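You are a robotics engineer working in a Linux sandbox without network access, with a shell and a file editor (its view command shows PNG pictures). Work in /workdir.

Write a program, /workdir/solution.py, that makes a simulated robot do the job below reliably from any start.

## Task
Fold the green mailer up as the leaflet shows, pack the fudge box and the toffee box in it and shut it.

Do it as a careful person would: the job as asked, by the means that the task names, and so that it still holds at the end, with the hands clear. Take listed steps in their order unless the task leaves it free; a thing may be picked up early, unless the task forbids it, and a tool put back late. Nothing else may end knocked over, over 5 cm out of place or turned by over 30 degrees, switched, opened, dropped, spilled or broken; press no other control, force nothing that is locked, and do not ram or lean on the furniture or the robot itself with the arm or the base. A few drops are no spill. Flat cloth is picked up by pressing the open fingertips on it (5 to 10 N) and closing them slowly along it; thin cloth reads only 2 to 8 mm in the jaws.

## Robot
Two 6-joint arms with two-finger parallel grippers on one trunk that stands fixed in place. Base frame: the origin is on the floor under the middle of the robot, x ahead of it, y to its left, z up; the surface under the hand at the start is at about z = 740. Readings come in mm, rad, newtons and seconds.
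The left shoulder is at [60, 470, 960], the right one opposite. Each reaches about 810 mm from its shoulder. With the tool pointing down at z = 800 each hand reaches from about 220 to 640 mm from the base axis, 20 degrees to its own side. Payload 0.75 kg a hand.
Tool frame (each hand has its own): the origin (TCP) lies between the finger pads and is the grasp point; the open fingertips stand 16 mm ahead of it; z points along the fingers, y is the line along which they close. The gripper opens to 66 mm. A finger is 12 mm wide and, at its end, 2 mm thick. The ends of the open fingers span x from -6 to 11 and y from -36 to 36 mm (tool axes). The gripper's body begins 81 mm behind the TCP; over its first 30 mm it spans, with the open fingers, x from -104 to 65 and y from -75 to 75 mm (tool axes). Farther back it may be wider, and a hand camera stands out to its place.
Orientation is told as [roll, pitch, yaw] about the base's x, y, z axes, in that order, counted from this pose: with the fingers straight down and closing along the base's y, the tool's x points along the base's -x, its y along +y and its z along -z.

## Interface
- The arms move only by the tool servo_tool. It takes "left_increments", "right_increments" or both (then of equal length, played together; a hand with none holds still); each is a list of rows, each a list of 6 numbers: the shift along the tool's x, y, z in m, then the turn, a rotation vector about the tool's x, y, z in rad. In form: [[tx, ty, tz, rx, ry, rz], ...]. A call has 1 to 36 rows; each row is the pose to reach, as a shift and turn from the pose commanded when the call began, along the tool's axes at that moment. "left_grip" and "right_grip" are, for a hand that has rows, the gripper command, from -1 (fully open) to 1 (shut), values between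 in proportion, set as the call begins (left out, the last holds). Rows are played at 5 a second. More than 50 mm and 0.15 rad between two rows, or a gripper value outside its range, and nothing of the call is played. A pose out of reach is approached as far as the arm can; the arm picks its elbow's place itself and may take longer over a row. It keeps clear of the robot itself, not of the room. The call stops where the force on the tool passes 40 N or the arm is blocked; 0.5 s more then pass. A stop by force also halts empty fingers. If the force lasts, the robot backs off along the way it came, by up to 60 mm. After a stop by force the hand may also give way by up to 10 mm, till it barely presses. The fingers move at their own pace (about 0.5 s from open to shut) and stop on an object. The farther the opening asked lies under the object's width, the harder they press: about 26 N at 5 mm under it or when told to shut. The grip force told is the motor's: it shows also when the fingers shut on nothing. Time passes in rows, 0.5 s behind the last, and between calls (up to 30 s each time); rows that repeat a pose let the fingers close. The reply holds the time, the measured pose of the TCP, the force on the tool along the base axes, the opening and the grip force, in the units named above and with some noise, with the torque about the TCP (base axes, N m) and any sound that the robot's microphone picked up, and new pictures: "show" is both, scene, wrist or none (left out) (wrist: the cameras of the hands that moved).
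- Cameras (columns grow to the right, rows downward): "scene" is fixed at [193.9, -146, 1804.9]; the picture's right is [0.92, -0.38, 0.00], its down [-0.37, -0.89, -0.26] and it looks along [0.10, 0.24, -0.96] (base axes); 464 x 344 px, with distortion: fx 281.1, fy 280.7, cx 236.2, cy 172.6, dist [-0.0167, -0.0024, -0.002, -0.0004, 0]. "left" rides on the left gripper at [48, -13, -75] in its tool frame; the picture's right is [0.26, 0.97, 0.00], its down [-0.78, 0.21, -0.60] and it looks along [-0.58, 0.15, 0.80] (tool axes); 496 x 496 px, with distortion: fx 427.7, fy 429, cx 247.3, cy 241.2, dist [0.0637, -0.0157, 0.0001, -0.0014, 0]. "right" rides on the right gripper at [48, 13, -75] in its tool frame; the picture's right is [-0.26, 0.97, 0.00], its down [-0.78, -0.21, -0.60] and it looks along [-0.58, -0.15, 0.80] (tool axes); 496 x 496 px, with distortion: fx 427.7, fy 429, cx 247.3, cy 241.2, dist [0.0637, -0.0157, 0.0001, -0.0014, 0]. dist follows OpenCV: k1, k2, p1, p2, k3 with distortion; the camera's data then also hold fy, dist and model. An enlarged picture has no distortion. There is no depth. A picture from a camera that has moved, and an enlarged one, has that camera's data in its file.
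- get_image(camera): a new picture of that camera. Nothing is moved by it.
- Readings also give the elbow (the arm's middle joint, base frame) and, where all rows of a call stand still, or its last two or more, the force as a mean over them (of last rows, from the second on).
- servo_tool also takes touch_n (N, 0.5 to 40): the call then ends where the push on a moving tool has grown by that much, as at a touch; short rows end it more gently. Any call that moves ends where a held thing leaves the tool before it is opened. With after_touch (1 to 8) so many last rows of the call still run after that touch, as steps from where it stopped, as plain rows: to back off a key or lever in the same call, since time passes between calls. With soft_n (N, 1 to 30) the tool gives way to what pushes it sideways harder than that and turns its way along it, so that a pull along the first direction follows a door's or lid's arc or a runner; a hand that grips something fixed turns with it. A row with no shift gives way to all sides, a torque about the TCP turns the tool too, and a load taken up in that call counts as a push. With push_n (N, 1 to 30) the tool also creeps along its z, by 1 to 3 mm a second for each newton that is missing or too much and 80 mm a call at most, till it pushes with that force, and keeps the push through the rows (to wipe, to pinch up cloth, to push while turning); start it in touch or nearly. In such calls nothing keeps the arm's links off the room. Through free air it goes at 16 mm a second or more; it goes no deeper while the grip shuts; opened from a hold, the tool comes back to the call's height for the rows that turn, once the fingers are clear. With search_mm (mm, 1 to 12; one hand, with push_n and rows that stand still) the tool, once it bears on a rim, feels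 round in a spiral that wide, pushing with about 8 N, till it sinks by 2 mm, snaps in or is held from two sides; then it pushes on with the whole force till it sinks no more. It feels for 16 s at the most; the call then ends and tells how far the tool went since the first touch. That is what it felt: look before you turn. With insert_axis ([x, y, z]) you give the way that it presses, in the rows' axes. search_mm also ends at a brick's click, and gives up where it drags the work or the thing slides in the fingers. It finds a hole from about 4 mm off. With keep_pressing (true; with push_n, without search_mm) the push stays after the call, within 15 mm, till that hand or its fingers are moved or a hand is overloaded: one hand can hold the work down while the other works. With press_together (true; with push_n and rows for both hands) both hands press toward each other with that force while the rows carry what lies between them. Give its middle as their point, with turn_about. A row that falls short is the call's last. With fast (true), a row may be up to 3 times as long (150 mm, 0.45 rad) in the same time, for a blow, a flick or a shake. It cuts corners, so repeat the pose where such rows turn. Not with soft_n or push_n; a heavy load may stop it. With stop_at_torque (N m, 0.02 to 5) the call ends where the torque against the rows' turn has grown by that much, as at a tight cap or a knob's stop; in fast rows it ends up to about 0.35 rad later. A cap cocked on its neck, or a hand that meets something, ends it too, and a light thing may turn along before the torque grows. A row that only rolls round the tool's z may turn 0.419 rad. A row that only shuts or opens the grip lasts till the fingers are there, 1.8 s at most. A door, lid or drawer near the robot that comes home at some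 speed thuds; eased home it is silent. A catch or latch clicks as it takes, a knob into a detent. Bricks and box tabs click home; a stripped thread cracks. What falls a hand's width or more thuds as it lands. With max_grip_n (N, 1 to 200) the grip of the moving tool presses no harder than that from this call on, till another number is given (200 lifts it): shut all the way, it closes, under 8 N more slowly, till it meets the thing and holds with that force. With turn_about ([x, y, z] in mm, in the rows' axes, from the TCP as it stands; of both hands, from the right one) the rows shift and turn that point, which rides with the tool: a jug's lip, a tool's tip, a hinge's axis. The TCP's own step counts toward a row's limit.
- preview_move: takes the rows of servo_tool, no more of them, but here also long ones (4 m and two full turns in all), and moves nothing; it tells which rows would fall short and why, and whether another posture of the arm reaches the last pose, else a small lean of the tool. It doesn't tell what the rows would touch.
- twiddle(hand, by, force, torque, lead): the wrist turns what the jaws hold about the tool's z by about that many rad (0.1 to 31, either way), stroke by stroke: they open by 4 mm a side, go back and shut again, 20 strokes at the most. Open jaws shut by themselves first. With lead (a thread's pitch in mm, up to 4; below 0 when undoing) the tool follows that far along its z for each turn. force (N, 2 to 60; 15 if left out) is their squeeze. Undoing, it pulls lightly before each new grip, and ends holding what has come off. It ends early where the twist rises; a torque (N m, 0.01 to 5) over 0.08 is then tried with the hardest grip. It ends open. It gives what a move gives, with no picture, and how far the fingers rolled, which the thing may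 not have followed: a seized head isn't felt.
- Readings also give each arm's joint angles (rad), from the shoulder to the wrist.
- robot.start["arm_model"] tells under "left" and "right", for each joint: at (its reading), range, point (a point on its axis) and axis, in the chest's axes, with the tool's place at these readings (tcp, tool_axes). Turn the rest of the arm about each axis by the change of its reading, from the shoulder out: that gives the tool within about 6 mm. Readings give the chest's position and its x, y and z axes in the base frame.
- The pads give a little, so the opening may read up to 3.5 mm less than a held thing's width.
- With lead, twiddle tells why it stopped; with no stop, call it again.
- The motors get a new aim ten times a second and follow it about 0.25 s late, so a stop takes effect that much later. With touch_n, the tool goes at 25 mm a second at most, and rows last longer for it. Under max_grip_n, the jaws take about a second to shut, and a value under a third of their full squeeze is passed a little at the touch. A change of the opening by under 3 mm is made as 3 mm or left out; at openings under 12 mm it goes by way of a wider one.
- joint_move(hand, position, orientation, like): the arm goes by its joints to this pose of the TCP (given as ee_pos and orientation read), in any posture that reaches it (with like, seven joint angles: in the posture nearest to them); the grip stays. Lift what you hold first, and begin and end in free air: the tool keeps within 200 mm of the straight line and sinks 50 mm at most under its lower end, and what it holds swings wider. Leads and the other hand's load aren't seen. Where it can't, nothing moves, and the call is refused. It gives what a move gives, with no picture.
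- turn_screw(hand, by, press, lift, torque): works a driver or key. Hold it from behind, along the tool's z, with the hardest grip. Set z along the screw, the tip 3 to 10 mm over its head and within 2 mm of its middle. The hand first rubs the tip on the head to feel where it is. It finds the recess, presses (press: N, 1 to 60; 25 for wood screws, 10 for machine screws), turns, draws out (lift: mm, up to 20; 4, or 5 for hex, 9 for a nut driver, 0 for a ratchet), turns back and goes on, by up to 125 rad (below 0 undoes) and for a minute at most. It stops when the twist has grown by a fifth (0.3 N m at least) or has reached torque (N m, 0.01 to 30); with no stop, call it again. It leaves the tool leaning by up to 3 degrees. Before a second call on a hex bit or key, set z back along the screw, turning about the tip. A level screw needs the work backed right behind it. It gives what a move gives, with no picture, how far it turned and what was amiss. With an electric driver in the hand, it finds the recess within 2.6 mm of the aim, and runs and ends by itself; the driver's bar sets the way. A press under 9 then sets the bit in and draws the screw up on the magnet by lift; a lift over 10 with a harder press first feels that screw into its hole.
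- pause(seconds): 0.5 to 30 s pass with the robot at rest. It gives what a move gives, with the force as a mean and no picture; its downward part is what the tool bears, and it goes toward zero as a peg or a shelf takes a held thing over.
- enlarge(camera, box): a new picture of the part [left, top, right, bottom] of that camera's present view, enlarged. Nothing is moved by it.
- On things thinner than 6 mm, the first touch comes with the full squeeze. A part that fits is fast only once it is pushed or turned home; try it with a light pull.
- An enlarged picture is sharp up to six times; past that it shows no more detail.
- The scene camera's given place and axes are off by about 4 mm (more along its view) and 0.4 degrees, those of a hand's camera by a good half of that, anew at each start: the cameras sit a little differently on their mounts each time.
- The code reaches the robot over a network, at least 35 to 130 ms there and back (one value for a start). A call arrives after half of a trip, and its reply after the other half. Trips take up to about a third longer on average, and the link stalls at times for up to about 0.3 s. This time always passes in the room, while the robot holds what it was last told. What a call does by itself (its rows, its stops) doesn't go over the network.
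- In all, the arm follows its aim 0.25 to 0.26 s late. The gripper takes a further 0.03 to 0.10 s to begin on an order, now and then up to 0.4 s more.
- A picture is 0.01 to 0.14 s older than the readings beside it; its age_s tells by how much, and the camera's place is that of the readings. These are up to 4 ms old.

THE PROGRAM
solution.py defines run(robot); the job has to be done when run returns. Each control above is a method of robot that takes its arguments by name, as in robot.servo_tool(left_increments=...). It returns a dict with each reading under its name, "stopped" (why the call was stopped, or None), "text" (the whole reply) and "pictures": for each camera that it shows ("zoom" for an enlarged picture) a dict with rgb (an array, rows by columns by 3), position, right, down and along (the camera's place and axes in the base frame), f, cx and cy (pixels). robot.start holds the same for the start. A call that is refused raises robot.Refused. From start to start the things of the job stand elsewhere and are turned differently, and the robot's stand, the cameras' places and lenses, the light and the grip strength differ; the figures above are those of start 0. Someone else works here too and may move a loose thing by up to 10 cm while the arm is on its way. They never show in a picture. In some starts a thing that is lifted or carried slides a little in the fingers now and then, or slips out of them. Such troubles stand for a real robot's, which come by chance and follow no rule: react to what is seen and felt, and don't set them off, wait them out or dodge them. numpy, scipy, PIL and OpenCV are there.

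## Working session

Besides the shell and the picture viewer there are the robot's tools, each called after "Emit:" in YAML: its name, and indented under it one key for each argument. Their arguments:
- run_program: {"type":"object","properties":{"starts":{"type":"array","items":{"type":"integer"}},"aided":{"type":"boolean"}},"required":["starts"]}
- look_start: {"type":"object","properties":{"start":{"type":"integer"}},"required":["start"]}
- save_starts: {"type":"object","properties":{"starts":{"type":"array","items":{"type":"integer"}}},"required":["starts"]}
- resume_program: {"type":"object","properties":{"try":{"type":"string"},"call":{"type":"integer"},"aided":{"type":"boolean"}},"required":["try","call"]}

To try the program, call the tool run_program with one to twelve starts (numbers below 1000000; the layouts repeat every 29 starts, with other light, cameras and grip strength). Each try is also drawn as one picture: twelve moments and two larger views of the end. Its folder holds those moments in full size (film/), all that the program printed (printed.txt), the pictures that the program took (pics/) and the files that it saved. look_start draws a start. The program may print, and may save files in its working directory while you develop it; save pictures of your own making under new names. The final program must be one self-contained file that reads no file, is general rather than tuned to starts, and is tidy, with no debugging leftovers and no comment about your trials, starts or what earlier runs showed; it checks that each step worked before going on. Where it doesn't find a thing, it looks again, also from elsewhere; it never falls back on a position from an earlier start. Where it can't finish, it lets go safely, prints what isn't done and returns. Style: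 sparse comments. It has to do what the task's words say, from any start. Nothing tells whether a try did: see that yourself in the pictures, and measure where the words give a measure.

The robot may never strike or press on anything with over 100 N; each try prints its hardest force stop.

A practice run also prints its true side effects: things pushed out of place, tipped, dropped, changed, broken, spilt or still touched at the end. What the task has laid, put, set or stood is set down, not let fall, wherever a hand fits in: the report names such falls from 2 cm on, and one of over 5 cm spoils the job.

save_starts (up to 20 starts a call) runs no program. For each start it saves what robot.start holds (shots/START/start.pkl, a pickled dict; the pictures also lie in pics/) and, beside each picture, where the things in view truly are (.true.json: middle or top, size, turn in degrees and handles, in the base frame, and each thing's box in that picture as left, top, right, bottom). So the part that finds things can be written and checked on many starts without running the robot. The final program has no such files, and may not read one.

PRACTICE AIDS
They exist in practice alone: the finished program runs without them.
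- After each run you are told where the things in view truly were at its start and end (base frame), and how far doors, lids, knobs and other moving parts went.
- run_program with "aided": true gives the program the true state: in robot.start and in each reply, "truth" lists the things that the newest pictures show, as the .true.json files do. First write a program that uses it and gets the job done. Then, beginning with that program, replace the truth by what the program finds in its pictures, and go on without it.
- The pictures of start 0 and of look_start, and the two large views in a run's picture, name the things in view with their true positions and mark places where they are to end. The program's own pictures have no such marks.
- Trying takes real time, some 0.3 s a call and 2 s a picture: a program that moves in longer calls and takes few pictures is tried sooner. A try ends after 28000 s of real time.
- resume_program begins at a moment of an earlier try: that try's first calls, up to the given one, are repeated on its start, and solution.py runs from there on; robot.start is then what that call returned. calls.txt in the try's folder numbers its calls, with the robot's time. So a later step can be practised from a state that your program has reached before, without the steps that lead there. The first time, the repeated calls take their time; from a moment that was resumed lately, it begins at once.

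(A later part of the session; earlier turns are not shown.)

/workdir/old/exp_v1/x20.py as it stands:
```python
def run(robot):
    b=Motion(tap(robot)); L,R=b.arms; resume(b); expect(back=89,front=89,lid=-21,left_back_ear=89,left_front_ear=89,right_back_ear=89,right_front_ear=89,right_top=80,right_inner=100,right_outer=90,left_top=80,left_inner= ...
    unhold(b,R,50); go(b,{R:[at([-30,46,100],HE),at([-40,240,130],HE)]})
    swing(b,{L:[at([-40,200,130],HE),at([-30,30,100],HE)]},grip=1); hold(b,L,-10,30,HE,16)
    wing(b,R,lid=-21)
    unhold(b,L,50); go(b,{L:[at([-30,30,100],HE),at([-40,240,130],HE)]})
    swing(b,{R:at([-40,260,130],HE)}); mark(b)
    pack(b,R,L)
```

```bash
cd /workdir; cat src/e_hands.py; cat exp/x20.py
```

```text
MIRROR = np.diag([1.0, -1.0, 1.0, 1.0])
ASIDE = np.array([360.0, 250.0, TABLE + 145])
FLAT_PLACE, WORK_PLACE = on_table(288, 0, 0), on_table(402, 0, 0)
SIDEWAYS = rx(-90) @ DOWN
VIEWPOINTS = [pose(p, R @ DOWN) for p, R in (
    ([0, 150, 110], rz(0)), ([90, 200, 90], rz(50)), ([20, 170, 100], rx(-40)), ([120, 140, 120], rz(-60) @ rx(-10)),
    ([-20, 190, 100], rz(15) @ rx(-35) @ ry(20)), ([160, 130, 130], ry(-15)))]


def hand(yaw, tilt=0, toward=90):
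    """A hand that is turned by yaw and whose wrist leans by tilt toward a bearing."""
    return rz(toward) @ ry(tilt) @ rz(yaw - toward) @ DOWN


def finger(gap, which=1):
    return TIP + [0, which * gap / 2, 0]


def behind(T, mm):
    return T @ pose([0, 0, -mm])


def above(T, mm):
    return pose([0, 0, mm]) @ T


def between(x, xs, keys):
    return [np.interp(x, xs, column) for column in zip(*keys)]


def mirror(arm, T):
    return T if arm.side > 0 else MIRROR @ T @ MIRROR


def crease(name, side="left"):
    name = name.replace("_", " ")
    return name if name in PANELS else f"{side} {name}"


def creases(side="left", **angles):
    return {crease(name, side): a for name, a in angles.items()}


def panel(name, **angles):
    return unfold(creases(**angles))[crease(name)]


def sprung_back(folded, held=False):
    """About where a crease comes to rest after it was folded so far."""
    return max(0, (0.64 if held else 0.55) * (folded - 10))


class Flap:
    """A flap that a fingertip takes up by its cut edge."""

    def __init__(self, names, edge, outward, lean=np.eye(3), easing=(20, 50)):
        self.creases, self.lean, self.easing = names, lean, easing
        self.edge, self.outward = np.array([*edge, 0.0]), np.array([*outward, 0.0])
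        self.bearing = np.degrees(np.arctan2(outward[1], outward[0]))

    def frame(self, a):
        return panel(self.creases[-1], **{name: a / len(self.creases) for name in self.creases})

    def height(self, a):
        return apply(self.frame(a), self.edge)[2]

    def touch(self, a, below=0, off=0, up=0, tilt=8):
        F, tilt = self.frame(a), np.interp(a, [70, 146], [tilt, 26])
        radial = F[:3, :3] @ self.outward
        p = apply(F, self.edge) + radial * off - below * (radial if a > 90 else np.array([0, 0, 1]))
        p[2] = max(p[2], 0) + up
        return at(p, self.lean @ hand(self.bearing - 90, tilt, self.bearing), finger(OPEN))

    def force(self, a, inward, along):
        R = self.frame(a)[:3, :3]
        return R[:, 2] * along - R @ self.outward * inward


class Hands(Sight):
    """Moves in the mailer's frame. Poses are those of the left hand; the right one takes their mirror image."""

    def own(self, arm, T):
        return self.frame @ mirror(arm, T)

    def angle(self, arm, name):
        return self.angles[crease(name, arm.name)]

    def check(self, arm, **expected):
        self.look(creases(arm.name, **expected))

    def go(self, arm, *poses, **options):
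        self.move({arm: [self.own(arm, T) for T in poses]}, **options)

    def swing(self, arm, *poses, **options):
        self.travel({arm: [self.own(arm, T) for T in poses]}, **options)

    def reach(self, arm, *poses, **options):
        """Goes to the poses by way of the arm's own side, where there is room to turn."""
        poses = [self.own(arm, T) for T in poses]
        out = ASIDE * [1, arm.side, 1]
        self.travel({arm: [at(out, arm.goal[:3, :3]), at(out, poses[0][:3, :3])] + poses}, **options)

    def pushing(self, arm, T, force):
        force = self.frame[:3, :3] @ (np.array(force) * [1, arm.side, 1])
        return mirror(arm, inv(self.frame) @ arm.bearing(self.own(arm, T), force))

    def pinch(self, arm, what):
        self.fingers(arm, 0)
        if arm.gap < 0.8:
            raise Setback(f"missed the {what}")

    def make_sure_unmoved(self, mm=12):
        before = self.frame
        scene_view = self.look()
        if norm(self.frame[:3, 3] - before[:3, 3]) > mm or abs(yaw_of(inv(before) @ self.frame)) > mm / 2:
            raise Setback("the mailer was moved")
        return scene_view

    def calibrate(self):
        """Shows the flat blank to both hands' cameras, from several sides."""
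        self.calibrated = False
        self.find_mailer()
        centre, views = on_table(*np.clip(self.frame[:2, 3], [285, -50], [310, 50]), 0), []
        for T in VIEWPOINTS:
            self.move({a: [centre @ mirror(a, T)] for a in self.arms}, step=40, turn=8, rest=1, gap=OPEN)
            views += map(self.hand_view, self.arms)
        for arm, own in zip(self.arms, (views[::2], views[1::2])):
            correction = white_balance(own)
            arm.gains = arm.gains * correction
            for view in own:
                view.rgb *= correction
                view.mark()
        self.adjust(self.make_sure_unmoved(5), views)

    def press_down(self, spots, force):
        """Sets shut fingertips on {arm: pose} and leans on them."""
        self.move({a: [self.own(a, behind(T, 22)), self.own(a, above(T, 6))] for a, T in spots.items()}, gap=0)
        self.move({a: [self.own(a, above(T, -1.5))] for a, T in spots.items()}, step=4, rest=1)
        for _ in range(4):
            heights = {a: a.tip[2] for a in spots}
            self.move({a: [a.bearing(a.pose, [0, 0, -force])] for a in spots}, rest=1)
            if all(a.tip[2] > z - 1.5 for a, z in heights.items()):
                break
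        self.holding.update(spots)

    def hold(self, arm, spot, force=16):
        """Holds the mailer down with this hand, unless it does so there already."""
        if np.array_equal(self.holding.get(arm), spot):
            return
        over = behind(spot, (105 - spot[2, 3]) / -spot[2, 2])
        nearby = arm in self.holding and abs(arm.ik(self.own(arm, over))[5] - arm.joints[5]) < 1
        self.lift_off(arm)
        if nearby:
            self.swing(arm, over)
        else:
            self.reach(arm, over, gap=0)
        self.make_sure_unmoved()
        self.press_down({arm: spot}, force)

    def lift_off(self, *arms):
        arms = [arm for arm in arms if self.holding.pop(arm, None) is not None]
        if arms:
            self.move({a: [a.pose, above(a.pose, 8)] for a in arms}, step=8)
            self.move({a: [behind(a.goal, (TABLE + 125 - a.goal[2, 3]) / -a.goal[2, 2])] for a in arms})

    def stand_aside(self, *arms):
        self.lift_off(*arms)
        view = at(ASIDE, hand(-95, 15))
        self.travel({a: [at(ASIDE * [1, a.side, 1], a.goal[:3, :3]), mirror(a, view)] for a in arms})

    def let_go(self):
        """Frees both hands from wherever they are."""
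        holding, self.holding = self.holding, {}
        for arm in sorted(self.arms, key=lambda a: a in holding):
            for back in (15, 45):
                with suppress(Setback):
                    self.move({arm: [arm.pose]}, gap=0 if arm in holding else arm.gap + 14, rest=2, max_grip_n=200)
                    self.move({arm: [behind(arm.pose, back)]}, step=10)
            with suppress(Setback):
                self.move({arm: [above(arm.goal, max(0, TABLE + 150 - arm.goal[2, 3]))]}, step=20)
        with suppress(Setback):
            self.stand_aside(*self.arms)

    def take_up(self, arm, flap, least):
        """Bends a flap that lies on the table until it stands by so many degrees."""
        def standing():
            return sum(self.angle(arm, name) for name in flap.creases)

        for attempt in range(5):
            if standing() < least:
                self.lift_edge(arm, flap, max(0, standing()), 12 + 2 * attempt)
                self.check(arm, **{name: 18 / len(flap.creases) for name in flap.creases})
        if standing() < least:
            raise Setback(f"the {flap.creases[-1]} flap stays flat")

    def lift_edge(self, arm, flap, start, margin, upto=70):
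        """Slides a fingertip along the table until the flap's edge stops it, and lifts that by friction."""
        def touch(off=0, up=0):
            return flap.touch(start, 99, off, up, 5)

        def felt():
            return apply(mirror(arm, inv(self.frame) @ arm.pose), finger(OPEN)) - apply(touch(), finger(OPEN))

        def lifting(a):
            force = flap.force(a, np.interp(a, flap.easing, [9, 3.5]), min(2, (a - start) / 6))
            return self.pushing(arm, pose(edge) @ flap.touch(a, flap.height(start), 0, 0, 5), force)

        self.go(arm, touch(margin + 4, 20 + flap.height(start)), touch(margin, 8), gap=OPEN)
        self.go(arm, touch(margin), self.pushing(arm, touch(margin, -2), [0, 0, -2]), step=4, rest=1)
        table = felt()[2]
        self.go(arm, *[self.pushing(arm, touch(off, table - 1), -2.5 * flap.outward - [0, 0, 3])
                       for off in np.linspace(margin - 2, -3, 6)], step=4, rest=1)
        edge = felt()
        for _ in range(3):
            self.go(arm, self.pushing(arm, pose(edge) @ touch(0, -0.5), -8 * flap.outward - [0, 0, 2]), rest=1)
            last, edge = edge, felt()
            if (last - edge) @ flap.outward < 1.2:
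                break
        self.go(arm, *map(lifting, start + np.arange(0, 10, 3)), step=4)
        self.go(arm, *map(lifting, np.linspace(start + 14, upto, 9)), step=7)
        self.go(arm, pose(flap.outward * 12) @ flap.touch(upto), flap.touch(sprung_back(upto), 0, 25, 25), step=15)

    def pry(self, arm, flap, start, upto, along, wait=0):
        """Folds a flap that stands off the table further over, with a finger under its edge."""
        def push(a):
            drive = along * min(1, (a - start) / 12) * (1 + max(0, a - 60) / 90)
            return self.pushing(arm, flap.touch(a, 8), flap.force(a, np.interp(a, [110, 150], [4, 0]), drive))

        self.go(arm, flap.touch(start, 8, 14, 20), flap.touch(start, 8, 9, 7), gap=OPEN)
        self.go(arm, flap.touch(start, 8, 6), flap.touch(start, 8, -0.5), step=3)
        self.go(arm, *map(push, np.linspace(start + 10, upto, int((upto - start) / 8))), step=7)
        if wait:
            self.wait(wait)
        way_back = [flap.touch(a, 8) for a in np.arange(upto - 12, 70, -15)] if upto > 100 else []
        last = 68 if way_back else upto
        self.go(arm, *way_back, pose(flap.outward * 12) @ flap.touch(last, 8),
                pose(flap.outward * 10) @ flap.touch(min(last, sprung_back(upto, wait)), 0, 15, 25), step=15)
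EASING={'right':(6,28),'left':(40,70)}; WATCH=(1,2)
def steps_(self):
    def prep():
        self.calibrate(); self.clear_table(); self.stand_aside(*self.arms); self.look(); self.slide_to(on_table(296,0,0))
    def side(arm):
        self.stand_aside(arm); self.hold(self.other(arm),ON_BASE); self.curl_side(arm)
    return [('prep',prep,{}),('R',lambda:side(self.right),{}),('L',lambda:side(self.left),{})]
Job.steps=steps_
_trace=trace
def trace(s,k,a,r):
    import sys; global WATCH; f=sys._getframe(2); w=[]
    while f: w.append(f.f_code.co_name); f=f.f_back
    WATCH=(1,2) if 'curl_side' in w and 'take_up' not in w and a.get('left_grip',0)+a.get('right_grip',0)==1 else ()
    (lambda:_trace(s,k,a,r))()
```

```bash
cd /workdir; cat src/f_fold.py
```

```text
ON_LID = at([205, 60, CARD], hand(-30, 20, 110))
ON_BASE = at([-6, 44, CARD], hand(90, 13, 140))
BESIDE_WING = at([-10, 30, CARD], hand(90, 6, 140))
BESIDE_EARS = at([-3, 49, CARD], hand(-185, 15, 123))
ON_FRONT_WALL = at([-77, 43, CARD], hand(-88, 25, 155))
NEAR_FRONT = at([-16, 54, CARD], hand(-178, 22, 95))
NEAR_BACK = at([32, 75, CARD], hand(-180, 17, 186))


def astride(v, z, tilt, gap=OPEN, which=-1):
    """A hand across the left side wall, placed by its inner fingertip."""
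    return at([-28, v, z], hand(0, tilt) @ ry(-12), finger(gap, which))


def outside(z, gap, tilt=0, v=109.8):
    return astride(v, z, tilt, gap, 1)


class Folding(Hands):
    def __init__(self, robot):
        super().__init__(robot)
        self.tabs_home = {arm: 0 for arm in self.arms}

    def lies_at(self, place, slack=1.0):
        off = inv(place) @ self.frame
        return np.all(np.abs([*off[:2, 3], yaw_of(off)]) < slack * np.array([12, 14, 4.5]))

    def slide_to(self, place):
        """Slides the mailer, while its side flaps lie flat, to where both arms can work on it."""
        for _ in range(7):
            if self.lies_at(place):
                return
            off, yaw = inv(place) @ self.frame, yaw_of(self.frame)
            upright = {a: rz(-yaw * a.side) @ hand(-165, 12, 45) for a in self.arms}
            if norm(off[:2, 3]) > 45:
                arm = self.left if off[1, 3] > 0 else self.right
                spots = {arm: at([40, 50, CARD], upright[arm])}
                way = [on_table(place[0, 3], self.frame[1, 3], yaw), on_table(*place[:2, 3], yaw)]
            else:
                spots = {a: at([52, 160, CARD], upright[a]) for a in self.arms}
                way = [place]
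            self.stand_aside(*self.arms)
            self.travel({a: [self.own(a, above(T, 80))] for a, T in spots.items()}, gap=0)
            self.make_sure_unmoved()
            self.press_down(spots, 12)
            self.drag(way, 12)
            self.stand_aside(*spots)
            self.look()
        raise Setback("the mailer does not slide into place")

    def drag(self, way, force):
        spots = {a: (apply(inv(self.frame), a.tip), a.pose[:3, :3]) for a in self.holding}

        def stretch(arm):
            tip, R = spots[arm]
            ahead = (apply(self.frame, tip) - arm.tip) * [1, 1, 0]
            pull = force * (0.55 * ahead / max(norm(ahead), 4) - [0, 0, 1])
            return [arm.bearing(at(arm.tip + s * ahead, R), pull) for s in (0.1, 1)]

        for end in way + way[-1:] * 2:
            for row in divided({0: self.frame}, {0: end}, 40, 10):
                self.frame = row[0]
                self.move({a: stretch(a) for a in spots}, step=12, rest=1)

    def keep_in_place(self):
        """Slides the open mailer back if it has got too far from where both arms can work on it."""
        if norm(self.frame[:3, 3] - WORK_PLACE[:3, 3]) > 40:
            arm = self.left if self.frame[1, 3] > 0 else self.right
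            self.stand_aside(*self.arms)
            self.hold(arm, ON_BASE, 12)
            self.drag([on_table(*WORK_PLACE[:2, 3], yaw_of(self.frame))], 12)
            self.stand_aside(arm)
            self.look()

    def carry(self, arm, place):
        """Moves the mailer by the part that this hand grips."""
        for _ in range(3):
            self.look()
            if self.lies_at(place, 0.6):
                return
            there = place @ inv(self.frame) @ arm.goal
            self.move({arm: [above(arm.goal, 9), above(there, 9), there]}, step=8, turn=3, rest=1)
            self.frame = place

    def back_wall(self):
        """Takes up a wing of the lid and, holding that, turns the lid and the back wall over."""
        arm, holder = self.left, self.right
        wing = Flap(["wing"], (212, 156.4), (0, 1))

        def grasp(wall, e, lag=0):
            return panel("wing", back=wall + lag, lid=-2 * lag, wing=e) @ at(
                [215, WING_V + 30, CARD / 2], rz(-18) @ SIDEWAYS @ rz(180))

        if self.angles["back"] < 12:
            self.slide_to(FLAT_PLACE)
            if self.angle(arm, "wing") < 20:
                self.hold(holder, ON_LID, 18)
                self.reach(arm, wing.touch(0, 0, 25, 50), gap=OPEN)
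                self.take_up(arm, wing, 20)
        spot = [-46, 75, CARD]
        first, last = at(spot, hand(-70, 19, 20)), at(spot, hand(-70, 36, 178))
        self.hold(holder, first if self.frame[0, 3] < 350 else last, 12)
        wall, e = self.angles["back"], max(self.angle(arm, "wing"), 40 - self.angles["back"])
        self.swing(arm, at([212, 210, 100 + wall], hand(90, 20)), behind(grasp(wall, e), 55), gap=40)
        self.settle(arm)
        self.go(arm, grasp(wall, e))
        self.pinch(arm, "wing")
        self.go(arm, *[grasp(a, e * max(0, 1 - (a - wall) / 50)) for a in np.linspace(wall, 65, 12)], step=20)
        self.check(arm, back=62, lid=0, wing=0)
        start, paths = self.frame, {arm: [], holder: []}
        for s in np.linspace(0, 1, 9)[1:]:
            self.frame = blend(start, WORK_PLACE @ pose([28, 0, 0], rz(2)), s)
            paths[arm].append(self.own(arm, grasp(65, 0)))
            paths[holder].append(self.own(holder, self.pushing(
                holder, blend(self.holding[holder], last, s * s), [5 * (s < 1), 0, -10])))
        self.move(paths, step=20)
        self.look()
        self.go(arm, *[grasp(a, 0) for a in range(73, 123, 7)], step=20)
        del self.holding[holder]
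        self.move({holder: [holder.pose, behind(holder.pose, 15)]})
        self.go(holder, at([-80, 135, 48], last[:3, :3]), at([-90, 230, 70], hand(-60, 20, 150)))
        over = [grasp(a, *between(a, [100, 125, 156], [(0, 0), (0, 8), (-14, 14)])) for a in np.linspace(96, 157, 9)]
        self.go(arm, *over[4:], step=20)
        self.wait(14)
        self.go(arm, *over[::-1], step=20)
        self.look({"back": 92, "lid": 3, "left wing": 0, "left back ear": -12, "right back ear": -12})
        if self.angles["front"] < 8:
            self.tip_forward(arm, grasp(92, 0, 4))
        self.carry(arm, WORK_PLACE)
        self.fingers(arm, 43)
        self.go(arm, behind(over[0], 60))
        self.check(arm, back=86, lid=0, wing=5, front=self.angles["front"])
        if self.angles["back"] < 76:
            raise Setback("the back wall does not stand")

    def tip_forward(self, arm, grasp):
        """Breaks in the front crease by tipping the base up while the front wall is held flat."""
        def tipped(*angles):
            self.go(arm, *[inv(panel("front", front=a)) @ grasp for a in angles], step=20)

        self.hold(self.other(arm), ON_FRONT_WALL, 17)
        tipped(8, 16, 24, 32, 38, 43, 36, 28, 20)
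        self.lift_off(self.other(arm))
        tipped(13, 6, 0)
        self.stand_aside(self.other(arm))
        self.angles["front"] = 15

    def front_wall(self):
        arm, holder = self.left, self.right
        wall = Flap(["front"], (-135.3, 26), (-1, 0), rx(-12))
        self.reach(arm, at([-120, 120, 110], hand(90, 10, 180)), wall.touch(0, 0, 15, 90), gap=OPEN)
        if self.angles["front"] < 35:
            self.hold(holder, NEAR_FRONT)
            self.take_up(arm, wall, 10)
            self.pry(arm, wall, max(4, self.angles["front"] - 4), 90, 4)
            self.check(arm, front=43)
            if self.angles["front"] < 25:
                raise Setback("the front wall stays flat")
        self.hold(holder, NEAR_BACK)
        for upto in (142, 147):
            self.pry(arm, wall, self.angles["front"] - 4, upto, 4, wait=14)
            self.look({"front": 86, "left front ear": -8, "right front ear": -8})
            if self.angles["front"] > 82:
                break
        self.go(arm, at([-120, 120, 110], hand(90, 10, 180)))
        if self.angles["front"] < 76:
            raise Setback("the front wall does not stand")

    def back_ear(self, arm):
        self.stand_aside(arm)
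        self.hold(self.other(arm), BESIDE_EARS)
        wall = self.angles["back"]
        leans = [(-103, 58, 73), (-114, 54, 76), (-102, 51, 83), (-55, 24, 132), (-62, 25, 160)]

        def push(a, r=53, up=0):
            p = apply(panel("back ear", back=wall, back_ear=a), [BACK_U + 25, EAR_V + r, -5])
            return at(p + [0, 0, up], hand(*between(a, [0, 35, 65, 100, 147], leans)))

        start = min(self.angle(arm, "back ear"), 0) - 22
        self.swing(arm, push(start, 120, 70), gap=0)
        self.go(arm, push(start, 85, 15), push(start))
        self.go(arm, *[push(a) for a in np.linspace(start + 12, 146, 14)], step=12)
        self.wait(10)
        self.go(arm, *[push(a) for a in (131, 119, 107, 95)], at([0, 135, 45], hand(-70, 28, 120)),
                at([-10, 180, 120], hand(-70, 20, 120)), step=20)
        self.check(arm, back_ear=86, back=wall - 5)
        if self.angle(arm, "back ear") < 70:
            raise Setback("a back ear is not folded")

    def front_ear(self, arm):
        self.hold(self.other(arm), BESIDE_EARS)
        wall, start = self.angles["front"], self.angle(arm, "front ear")

        def grasp(a, wall=wall):
            ear = panel("front ear", front=wall, front_ear=a)
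            R = panel("front ear", front=85, front_ear=a)[:3, :3] @ [[0, 0, 1], [-1, 0, 0], [0, -1, 0]] @ ry(-6)
            return at(apply(ear, [FRONT_U - 43, EAR_V + 45, CARD / 2]), R)

        self.swing(arm, behind(grasp(start), 70), gap=36)
        self.go(arm, grasp(start))
        self.pinch(arm, "front ear")
        self.go(arm, *[grasp(a) for a in np.linspace(start, 148, 13)[1:]], step=12)
        self.wait(10)
        self.go(arm, grasp(130), grasp(110), grasp(90))
        self.go(arm, grasp(90, 93), self.pushing(arm, grasp(90, 93), [2, 0, -5]), step=5, rest=2)
        self.go(arm, grasp(90, 91), step=5)
        self.fingers(arm, 20)
        self.go(arm, behind(grasp(90, 91), 70))
        self.check(arm, front_ear=86, front=87)
        if self.angle(arm, "front ear") < 70:
            raise Setback("a front ear is not folded")

    def right_back_wall(self):
        """Folding the back ears makes the back wall lean out. This sets it upright by one of them."""
        arm, wall, ear = self.right, self.angles["back"], self.angles["right back ear"]

        def grasp(a):
            p = apply(panel("back ear", back=a, back_ear=ear), [BACK_U + 44, EAR_V + 40, CARD / 2])
            return at(p, hand(-180, 16 + a - wall, 180))

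        if wall > 82:
            return
        self.hold(self.left, BESIDE_EARS)
        self.swing(arm, behind(grasp(wall), 60), gap=33)
        self.go(arm, grasp(wall))
        self.pinch(arm, "back ear")
        self.go(arm, grasp((wall + 93) / 2), grasp(93), self.pushing(arm, grasp(93), [-2, 0, -6]), step=5, rest=2)
        self.go(arm, grasp(91), step=5)
        self.fingers(arm, 20)
        self.go(arm, behind(grasp(91), 60))
        self.look({"back": 86})
        if self.angles["back"] < 79:
            raise Setback("the back wall leans out")

    def lid_back(self):
        """Bends the lid backward, out of the hands' way."""
        arm = self.left

        def push(a, off=0):
            return at(apply(panel("lid", back=88, lid=a), [LID_U + 95, 45, CARD + off]), hand(0, 45, 150))

        self.stand_aside(arm)
        self.hold(self.right, ON_BASE)
        self.reach(arm, at([-20, 120, 150], hand(0, 20, 150)), push(5, 25), gap=0)
        self.go(arm, *[push(a) for a in (5, -10, -25, -40, -52, -60)], step=12)
        self.go(arm, push(-35), push(0), at([-20, 120, 150], hand(0, 20, 150)))
        self.look({"back": 87, "lid": -23})
        if self.angles["lid"] > -15:
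            raise Setback("the lid does not lean back")

    def curl_side(self, arm):
        """Breaks in the creases of a side flap, so that it stands curled toward the box."""
        edge = Flap(["top", "inner"], (-12, 250.5), (0, 1), ry(-8), EASING[arm.name])

        def scoop(v, z, gap=OPEN):
            return at([-38, v, z], hand(0, 50) @ ry(-10), finger(gap))

        def under(a, r, gap=OPEN):
            return scoop(TOP_V + r * cos(a) + 1.3 * sin(a), 1.3 + r * sin(a) - 1.3 * cos(a), gap)

        def grasp(outer, curl):
            return panel("inner", outer=outer, top=curl - 15, inner=15) @ at(
                [-38, INNER_V + 46, CARD / 2], SIDEWAYS @ ry(-10))

        self.reach(arm, edge.touch(0, 0, 15, 80), gap=OPEN)
        self.take_up(arm, edge, 9)
        self.go(arm, scoop(278, 35), scoop(262, 12))
        self.go(arm, scoop(256, 3.5), scoop(241, 3.5), step=4)
        self.go(arm, under(8, 64), under(20, 65), under(32, 63), under(38, 52), step=7)
        self.go(arm, under(38, 52, 33), gap=33, step=8)
        self.go(arm, grasp(10, 28), gap=0, step=8, rest=2)
        if arm.gap < 0.8:
            raise Setback("missed the side flap")
        for outer, curl, along, across in ((16, 42, 11, 3), (24, 58, 14, 4), (30, 74, 14, 4), (28, 90, 10, 1),
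                                           (21, 108, 3, 0)):
            self.go(arm, self.pushing(arm, grasp(outer, curl), rx(outer) @ [0, -along, across]), step=8, turn=5)
        self.go(arm, grasp(30, 95), grasp(45, 82), grasp(58, 70), step=12)
        self.go(arm, grasp(45, 68), grasp(30, 66), step=15)
        self.fingers(arm, 33)
        self.go(arm, behind(grasp(30, 66), 54))
        self.check(arm, outer=28, top=44, inner=6)
        if not self.is_curled(arm):
            raise Setback("a side flap is not curled")

    def is_curled(self, arm):
        return self.angle(arm, "outer") > 15 and self.angle(arm, "top") + self.angle(arm, "inner") > 33

    def side_wall(self, arm):
        """Rolls a side flap over the ears and presses its tabs into the slots."""
        self.stand_aside(arm)
        self.hold(self.other(arm), ON_BASE)
        if not self.is_curled(arm):
            self.curl_side(arm)
        if self.angle(arm, "outer") < 75:
            self.swing(arm, astride(215, 130, 45), astride(205, 88, 52), gap=OPEN)
            self.go(arm, astride(150, 92, 50), astride(117, 92, 45), astride(104, 81, 40), astride(101, 71, 35),
                    step=10, turn=4)
            self.wait(10)
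            self.go(arm, astride(99, 82, 33), astride(76, 82, 26), astride(50, 80, 18), astride(46, 67, 11),
                    step=10, turn=4)
        else:
            self.reach(arm, outside(130, OPEN, v=115), gap=OPEN)
        self.go(arm, outside(55, OPEN, v=111.8), step=10, turn=4)
        self.lock_side(arm)
        self.check(arm, outer=90, top=82, inner=98)
        if self.tabs_home[arm] < 2 or self.angle(arm, "outer") < 82:
            raise Setback("a side wall is not locked")

    def lock_side(self, arm):
        """Pinches the inner wall against the outer one and rocks the hand until both tabs have clicked."""
        def count():
            self.tabs_home[arm] += self.clicks
            self.clicks = 0
            return self.tabs_home[arm]

        self.clicks = 0
        for gap, z, then in ((66, 46, 57), (57, 35, 47), (47, 26, 37), (37, 19, 30), (30, 13, 24)):
            self.go(arm, outside(z, then), gap=gap, step=5)
        self.go(arm, outside(11, 14), gap=0, rest=3)
        for rock in (10, 12, 15, 15):
            if count() < 2:
                tilt = rock if arm.gap > 10 else -rock
                self.go(arm, outside(11, arm.gap, tilt), outside(11, 9, tilt), outside(11, 9), turn=4, rest=1)
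        self.go(arm, astride(105, 14, 0, 0), astride(105, 85, 0, 0), gap=30)
        self.go(arm, astride(102.5, 80, 0, 0), gap=0, rest=1)
        top = astride(102.5, 72, 0, 0)
        self.go(arm, top, step=4)
        self.go(arm, self.pushing(arm, top, [0, 0, -12]), step=5, rest=2)
        self.go(arm, top, astride(125, 110, 0, 0))
        count()

    def tuck(self):
        arm = self.left
        self.stand_aside(arm)
        self.hold(self.right, ON_BASE)
        wall, lid, start = (self.angles[name] for name in ("back", "lid", "tuck"))

        def grasp(a):
            return panel("tuck", back=wall, lid=lid, tuck=a) @ at(
                [TUCK_U + 35, 72, CARD / 2], rz(-30) @ SIDEWAYS @ rz(180))

        self.swing(arm, at([20, 230, 190], hand(100, 40)), behind(grasp(start), 70), gap=43)
        self.go(arm, grasp(start), step=15)
        self.pinch(arm, "tuck flap")
        self.go(arm, *[grasp(a) for a in np.linspace(start, 132, 13)[1:]], step=15)
        self.wait(10)
        self.go(arm, *[grasp(a) for a in (118, 105, 91, 78)], step=15)
        self.fingers(arm, 33)
        self.go(arm, behind(grasp(78), 70))
        self.check(arm, tuck=77, lid=lid)
        if self.angles["tuck"] < 60:
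            raise Setback("the tuck flap is not bent")

    def wing(self, arm):
        """Pushes a wing over with one finger and squeezes it against the lid with both."""
        if arm is self.right:
            self.stand_aside(arm)
        self.hold(self.other(arm), BESIDE_WING)
        wall, lid, R = self.angles["back"], self.angles["lid"], rz(-25) @ SIDEWAYS
        F = panel("lid", back=wall, lid=lid)

        def touch(a, r=48, give=0):
            p = [LID_U + 54, WING_V + r * cos(a) + 1.3 * sin(a), 1.3 + r * sin(a) - 1.3 * cos(a)]
            return panel("lid", back=wall, lid=lid + give) @ at(p, R, finger(OPEN, -1))

        def push(a):
            force = F[:3, :3] @ [0, -sin(a), cos(a)] * np.interp(a, [-10, 15], [0, 5])
            return self.pushing(arm, touch(a, give=np.interp(a, [-10, 20, 60, 90, 120], [0, 10, 10, 5, 0])), force)

        self.swing(arm, touch(-15, 120), gap=OPEN)
        self.go(arm, touch(-20, 75), touch(-20), step=15)
        self.go(arm, *[push(a) for a in np.linspace(-10, 125, 16)], step=10)
        for gap in (40, 21):
            self.go(arm, F @ at([LID_U + 54, WING_V - 40, -1], R, finger(gap)), gap=gap, step=8, rest=1)
        self.wait(10)
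        self.go(arm, touch(130), gap=OPEN, step=8)
        self.go(arm, touch(110), touch(90), touch(70), touch(50, 70), touch(20, 120), step=15)
        self.check(arm, wing=88, lid=lid)
        if self.angle(arm, "wing") < 75:
            raise Setback("a wing is not bent")
```

```bash
cd /workdir; cat src/a_geom.py src/b_arm.py src/c_model.py
```

```text
"""Folds a roll-end mailer, packs two sweets boxes in it and shuts it.

Lengths are in mm and angles in degrees, except for joint angles (rad). The mailer's frame has its
origin under the middle of the base, u (x) toward the lid and v (y) to the left.
"""
import re
from contextlib import suppress

import cv2
import numpy as np
from scipy.spatial import cKDTree
from scipy.spatial.transform import Rotation

TABLE = 740.0
DOWN = np.diag([-1.0, 1.0, -1.0])
inv = np.linalg.inv
norm = np.linalg.norm


def sin(a):
    return np.sin(np.radians(a))


def cos(a):
    return np.cos(np.radians(a))


def rot(vector):
    return cv2.Rodrigues(np.asarray(vector, float))[0]


def rotvec(R):
    return Rotation.from_matrix(R).as_rotvec()


def rx(a):
    return rot([np.radians(a), 0, 0])


def ry(a):
    return rot([0, np.radians(a), 0])


def rz(a):
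    return rot([0, 0, np.radians(a)])


def pose(p, R=np.eye(3)):
    T = np.eye(4)
    T[:3, :3], T[:3, 3] = R, p
    return T


def apply(T, points):
    return np.asarray(points, float) @ T[:3, :3].T + T[:3, 3]


def blend(A, B, s):
    return pose(A[:3, 3] * (1 - s) + B[:3, 3] * s, A[:3, :3] @ rot(rotvec(A[:3, :3].T @ B[:3, :3]) * s))


def wrap(a, period=360):
    return (a + period / 2) % period - period / 2


def yaw_of(T):
    return np.degrees(np.arctan2(T[1, 0], T[0, 0]))


def on_table(x, y, yaw):
    return pose([x, y, TABLE], rz(yaw))


UPPER_ARM, FOREARM, HAND, ELBOW_BEND = 305.9, 300.0, 199.7, 0.196
STIFFNESS = np.array([137.0, 270.0, 270.0, 100.0, 120.0, 50.0])
TIP = np.array([1.5, 0.0, 16.0])
OPEN = 66.0


def at(p, R, point=TIP):
    """The tool pose that puts a point of the tool at p."""
    return pose(np.asarray(p, float) - R @ point, R)


class Arm:
    """One arm's kinematics, with its calibration and the state of its joints' friction."""

    def __init__(self, name, reply):
        self.name = name
        self.side = 1 if name == "left" else -1
        self.shoulder = np.array([60.0, 470.0 * self.side, 960.0])
        self.offsets = np.zeros(6)
        self.mount, self.gains = np.eye(4), np.ones(3, np.float32)
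        self.trend = np.zeros(6)
        self.grip = -1.0
        self.read(reply)
        self.command = self.reading
        self.goal = self.pose

    def read(self, reply):
        by_joints = self.fk(np.delete(reply[self.name + "_joint angles"], 2))
        told = Rotation.from_euler("xyz", reply[self.name + "_orientation"]).as_matrix() @ DOWN
        self.reading = pose(reply[self.name + "_ee_pos"], blend(by_joints, pose([0, 0, 0], told), 0.4)[:3, :3])
        self.joints = self.ik(self.reading)
        self.gap = reply[self.name + "_finger_gap"]
        self.force = np.array(reply[self.name + "_force"])

    @property
    def pose(self):
        return self.fk(self.joints + self.offsets)

    @property
    def tip(self):
        return apply(self.pose, TIP)

    def links(self, q):
        waist = rot([0, 0, -self.side * q[0]])
        elbow = self.shoulder + waist @ rot([0, q[1] + ELBOW_BEND, 0]) @ [0, 0, UPPER_ARM]
        fore = waist @ rot([0, q[1] + q[2], 0])
        R = fore @ rot([0, 0, -self.side * q[3]]) @ rot([0, q[4], 0]) @ rot([0, 0, -self.side * q[5]])
        return elbow, elbow + fore[:, 2] * FOREARM, R

    def fk(self, q):
        _, wrist, R = self.links(q)
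        return pose(wrist + R[:, 2] * HAND, R)

    def ik(self, T):
        w = T[:3, 3] - T[:3, 2] * HAND - self.shoulder
        waist = np.arctan2(w[1], w[0])
        bend = np.arccos(np.clip((w @ w - UPPER_ARM**2 - FOREARM**2) / (2 * UPPER_ARM * FOREARM), -1, 1))
        lean = np.arctan2(np.hypot(w[0], w[1]), w[2]) - np.arctan2(
            FOREARM * np.sin(bend), UPPER_ARM + FOREARM * np.cos(bend))
        W = (rot([0, 0, waist]) @ rot([0, lean + bend, 0])).T @ T[:3, :3]
        s = -self.side
        return np.array([s * waist, lean - ELBOW_BEND, bend + ELBOW_BEND, s * np.arctan2(W[1, 2], W[0, 2]),
                         np.arccos(np.clip(W[2, 2], -1, 1)), s * np.arctan2(W[2, 1], -W[2, 0])])

    def lead(self, q):
        """How far the command has to lie ahead of each joint, against sag and friction."""
        elbow, wrist, R = self.links(q)
        outward = rot([0, 0, -self.side * q[0]])[:, 0]
        weighted = 0.9 * elbow + 1.5 * wrist + 0.9 * (wrist + R @ [-10, 0, 75]) - 3.3 * self.shoulder
        load = 9.81e-3 * weighted @ outward
        sag = np.array([0, -0.83 + 0.105 * load, -0.05, 0, 0.1, 0])
        play = np.array([0.16, 0.3 + 0.065 * load, 0.42, 0.2, 0.25, 0.2])
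        return np.radians(play * self.trend - sag)

    def command_for(self, target):
        q = self.ik(target) - self.offsets
        change = wrap(np.degrees(q - self.expected))
        self.trend = np.where(np.abs(change) > 0.05, np.sign(change), self.trend)
        self.expected = np.where(np.abs(change) > 0.05, q, self.expected)
        return self.fk(q + self.lead(q))

    def bearing(self, T, force):
        """The goal at which fingertips that are stopped at pose T exert this force."""
        q, tip = self.ik(T), apply(T, TIP)
        torques = np.array([(apply(self.fk(q + d), TIP) - tip) @ force for d in 1e-3 * np.eye(6)])
        return self.fk(q + torques / STIFFNESS)


def divided(starts, ends, mm, degrees, least=1):
    """Even rows from {arm: pose} to {arm: pose}."""
    ways = [inv(starts[a]) @ ends[a] for a in ends]
    n = max(max(norm(T[:3, 3]) / mm, np.degrees(norm(rotvec(T[:3, :3]))) / degrees, least, 1) for T in ways)
    n = int(np.ceil(n - 1e-6))
    return [{a: blend(starts[a], ends[a], (i + 1) / n) for a in ends} for i in range(n)]


class Setback(Exception):
    """Something did not go as planned."""


class Motion:
    """Moves the hands along true poses in the base frame."""

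    def __init__(self, robot):
        self.robot = robot
        self.reply = robot.start
        self.clicks = 0
        self.left, self.right = self.arms = Arm("left", robot.start), Arm("right", robot.start)

    def other(self, arm):
        return self.right if arm is self.left else self.left

    def take(self, reply):
        self.reply = reply
        self.clicks += sum(line.count("click") for line in reply["text"].splitlines() if "heard" in line)
        for arm in self.arms:
            arm.read(reply)
        return reply

    def wait(self, seconds):
        self.take(self.robot.pause(seconds=seconds))

    def move(self, paths, step=30, turn=7, rest=0, gap=None, **options):
        """Plays {arm: list of poses} at so many mm and degrees a row, with the fingers set to gap."""
        for arm in paths:
            arm.expected = arm.joints
            if gap is not None:
                arm.grip = 1 - 2 * min(gap, OPEN) / OPEN
        goals, rows = {a: a.goal for a in paths}, []
        for i in range(max(map(len, paths.values()))):
            ends = {a: p[min(i, len(p) - 1)] for a, p in paths.items()}
            swing = max(np.abs(wrap(np.degrees(a.ik(ends[a]) - a.ik(goals[a])))).max() for a in paths)
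            rows += [{a: a.command_for(T) for a, T in row.items()}
                     for row in divided(goals, ends, step, turn, int(np.ceil(swing / 10)))]
            goals = ends
        self.play(rows + rows[-1:] * rest, options)
        for arm in paths:
            arm.goal = goals[arm]

    def play(self, rows, options):
        starts = [{a: a.command for a in rows[0]}] + rows
        rows = [row for a, b in zip(starts, rows) for row in divided(a, b, 49, 8.5)]
        for first in range(0, len(rows), 36):
            chunk, arguments = rows[first:first + 36], dict(options)
            for arm in chunk[0]:
                steps = [inv(arm.command) @ row[arm] for row in chunk]
                arguments[arm.name + "_increments"] = [[*(T[:3, 3] / 1000), *rotvec(T[:3, :3])] for T in steps]
                arguments[arm.name + "_grip"] = arm.grip
            stopped = self.take(self.robot.servo_tool(**arguments))["stopped"]
            if stopped:
                return self.recover(stopped, rows[first:], options)
            for arm in chunk[0]:
                arm.command = chunk[-1][arm]

    def recover(self, stopped, rows, options):
        """A stop makes both arms go slack. Card that merely springs off a finger is no reason to give up."""
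        commands = {arm: arm.command for arm in self.arms}
        for arm in self.arms:
            arm.command = arm.reading
        row = re.search(r"row (\d+)", stopped)
        if "left the tool" in stopped and row and all(arm.gap > 0.8 for arm in rows[0] if arm.name + " hand" in stopped):
            return self.play([{**commands, **r} for r in rows[min(int(row[1]), len(rows)) - 1:]], options)
        for arm in self.arms:
            arm.goal = arm.pose
        raise Setback(stopped)

    def travel(self, paths, **options):
        """Like move, but evenly in the joints, so that no wrist is wound past its limit."""
        dense = {}
        for arm, path in paths.items():
            q, dense[arm] = arm.ik(arm.goal), []
            for end in map(arm.ik, path):
                n = int(np.max(np.abs(end - q) / [0.07, 0.07, 0.07, 0.13, 0.13, 0.13])) + 1
                dense[arm] += [arm.fk(q + (end - q) * (i + 1) / n) for i in range(n)]
                q = end
        self.move(dense, step=45, turn=8, **options)

    def settle(self, arm):
        """Brings a hand that stands in free air onto its goal."""
        for _ in range(2):
            if norm(arm.tip - apply(arm.goal, TIP)) > 2:
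                self.move({arm: [arm.goal]}, rest=1)

    def fingers(self, arm, gap, **options):
        self.move({arm: [arm.goal]}, gap=gap, rest=3, **options)


BOXES = {"toffee": (105.0, 48.0, 20.0), "fudge": (120.0, 52.0, 22.0)}
CARD = 2.6
FRONT_U, BACK_U, LID_U, TUCK_U = -66.5, 66.5, 135.6, 265.1
EAR_V, OUTER_V, TOP_V, INNER_V, WING_V = 105.0, 108.3, 177.4, 184.2, 96.8


def mirrored(half):
    return half + [(u, -v) for u, v in half[::-1] if v]


def make_panels():
    """name: (parent, a point of the crease, its axis, outline), all in the flat blank."""
    panels = {
        "base": (None, None, None, mirrored([(BACK_U, OUTER_V), (FRONT_U, OUTER_V)])),
        "front": ("base", (FRONT_U, 0), (0, 1), mirrored(
            [(FRONT_U, 105.3), (-135.3, 105.3), (-135.3, 11), (-127.5, 7.8), (-124.3, 0)])),
        "back": ("base", (BACK_U, 0), (0, -1), mirrored([(LID_U, 105.3), (BACK_U, 105.3)])),
        "lid": ("back", (LID_U, 0), (0, -1), mirrored([(TUCK_U, 97.5), (LID_U, 97.5)])),
        "tuck": ("lid", (TUCK_U, 0), (0, -1), mirrored(
            [(327.3, 72), (325.8, 79.7), (321.4, 86.1), (315, 90.5), (307.3, 92), (TUCK_U, 92)])),
    }
    ear = [(133, EAR_V), (130.6, 142), (117.2, 166.9), (73.2, 166.9), (69.6, 163.4), (69.6, EAR_V)]
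    for s, side in ((1, "left"), (-1, "right")):
        for name, parent, v, outline in (
                ("front ear", "front", EAR_V, [(-u, v) for u, v in ear]),
                ("back ear", "back", EAR_V, ear),
                ("outer", "base", OUTER_V, [(67.8, OUTER_V), (67.8, TOP_V), (-67.8, TOP_V), (-67.8, OUTER_V)]),
                ("top", side + " outer", TOP_V, [(63.7, TOP_V), (63.4, INNER_V), (-63.4, INNER_V), (-63.7, TOP_V)]),
                ("inner", side + " top", INNER_V, [
                    (63.4, INNER_V), (60.7, 250.5), (47, 250.5), (45, 253.3), (25, 253.3), (23, 250.5), (-23, 250.5),
                    (-25, 253.3), (-45, 253.3), (-47, 250.5), (-60.7, 250.5), (-63.4, INNER_V)]),
                ("wing", "lid", WING_V, [
                    (257.9, WING_V), (236.9, 156.4), (192.5, 156.4), (177.8, 147), (163.6, 136.4), (153, 126.7),
                    (144.5, 116.6), (139.4, 106.7), (137.4, WING_V)])):
            panels[f"{side} {name}"] = (parent, (0, s * v), (s, 0), [(u, s * w) for u, w in outline])
    return panels


PANELS = make_panels()


def unfold(angles):
    """Where each panel is carried by the given crease angles, in the mailer's frame."""
    frames = {}
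    for name, (parent, point, axis, _) in PANELS.items():
        if parent is None:
            frames[name] = np.eye(4)
        else:
            R, p = rot(np.radians(angles.get(name, 0.0)) * np.array([*axis, 0])), np.array([*point, CARD / 2])
            frames[name] = frames[parent] @ pose(p - R @ p, R)
    return frames
```

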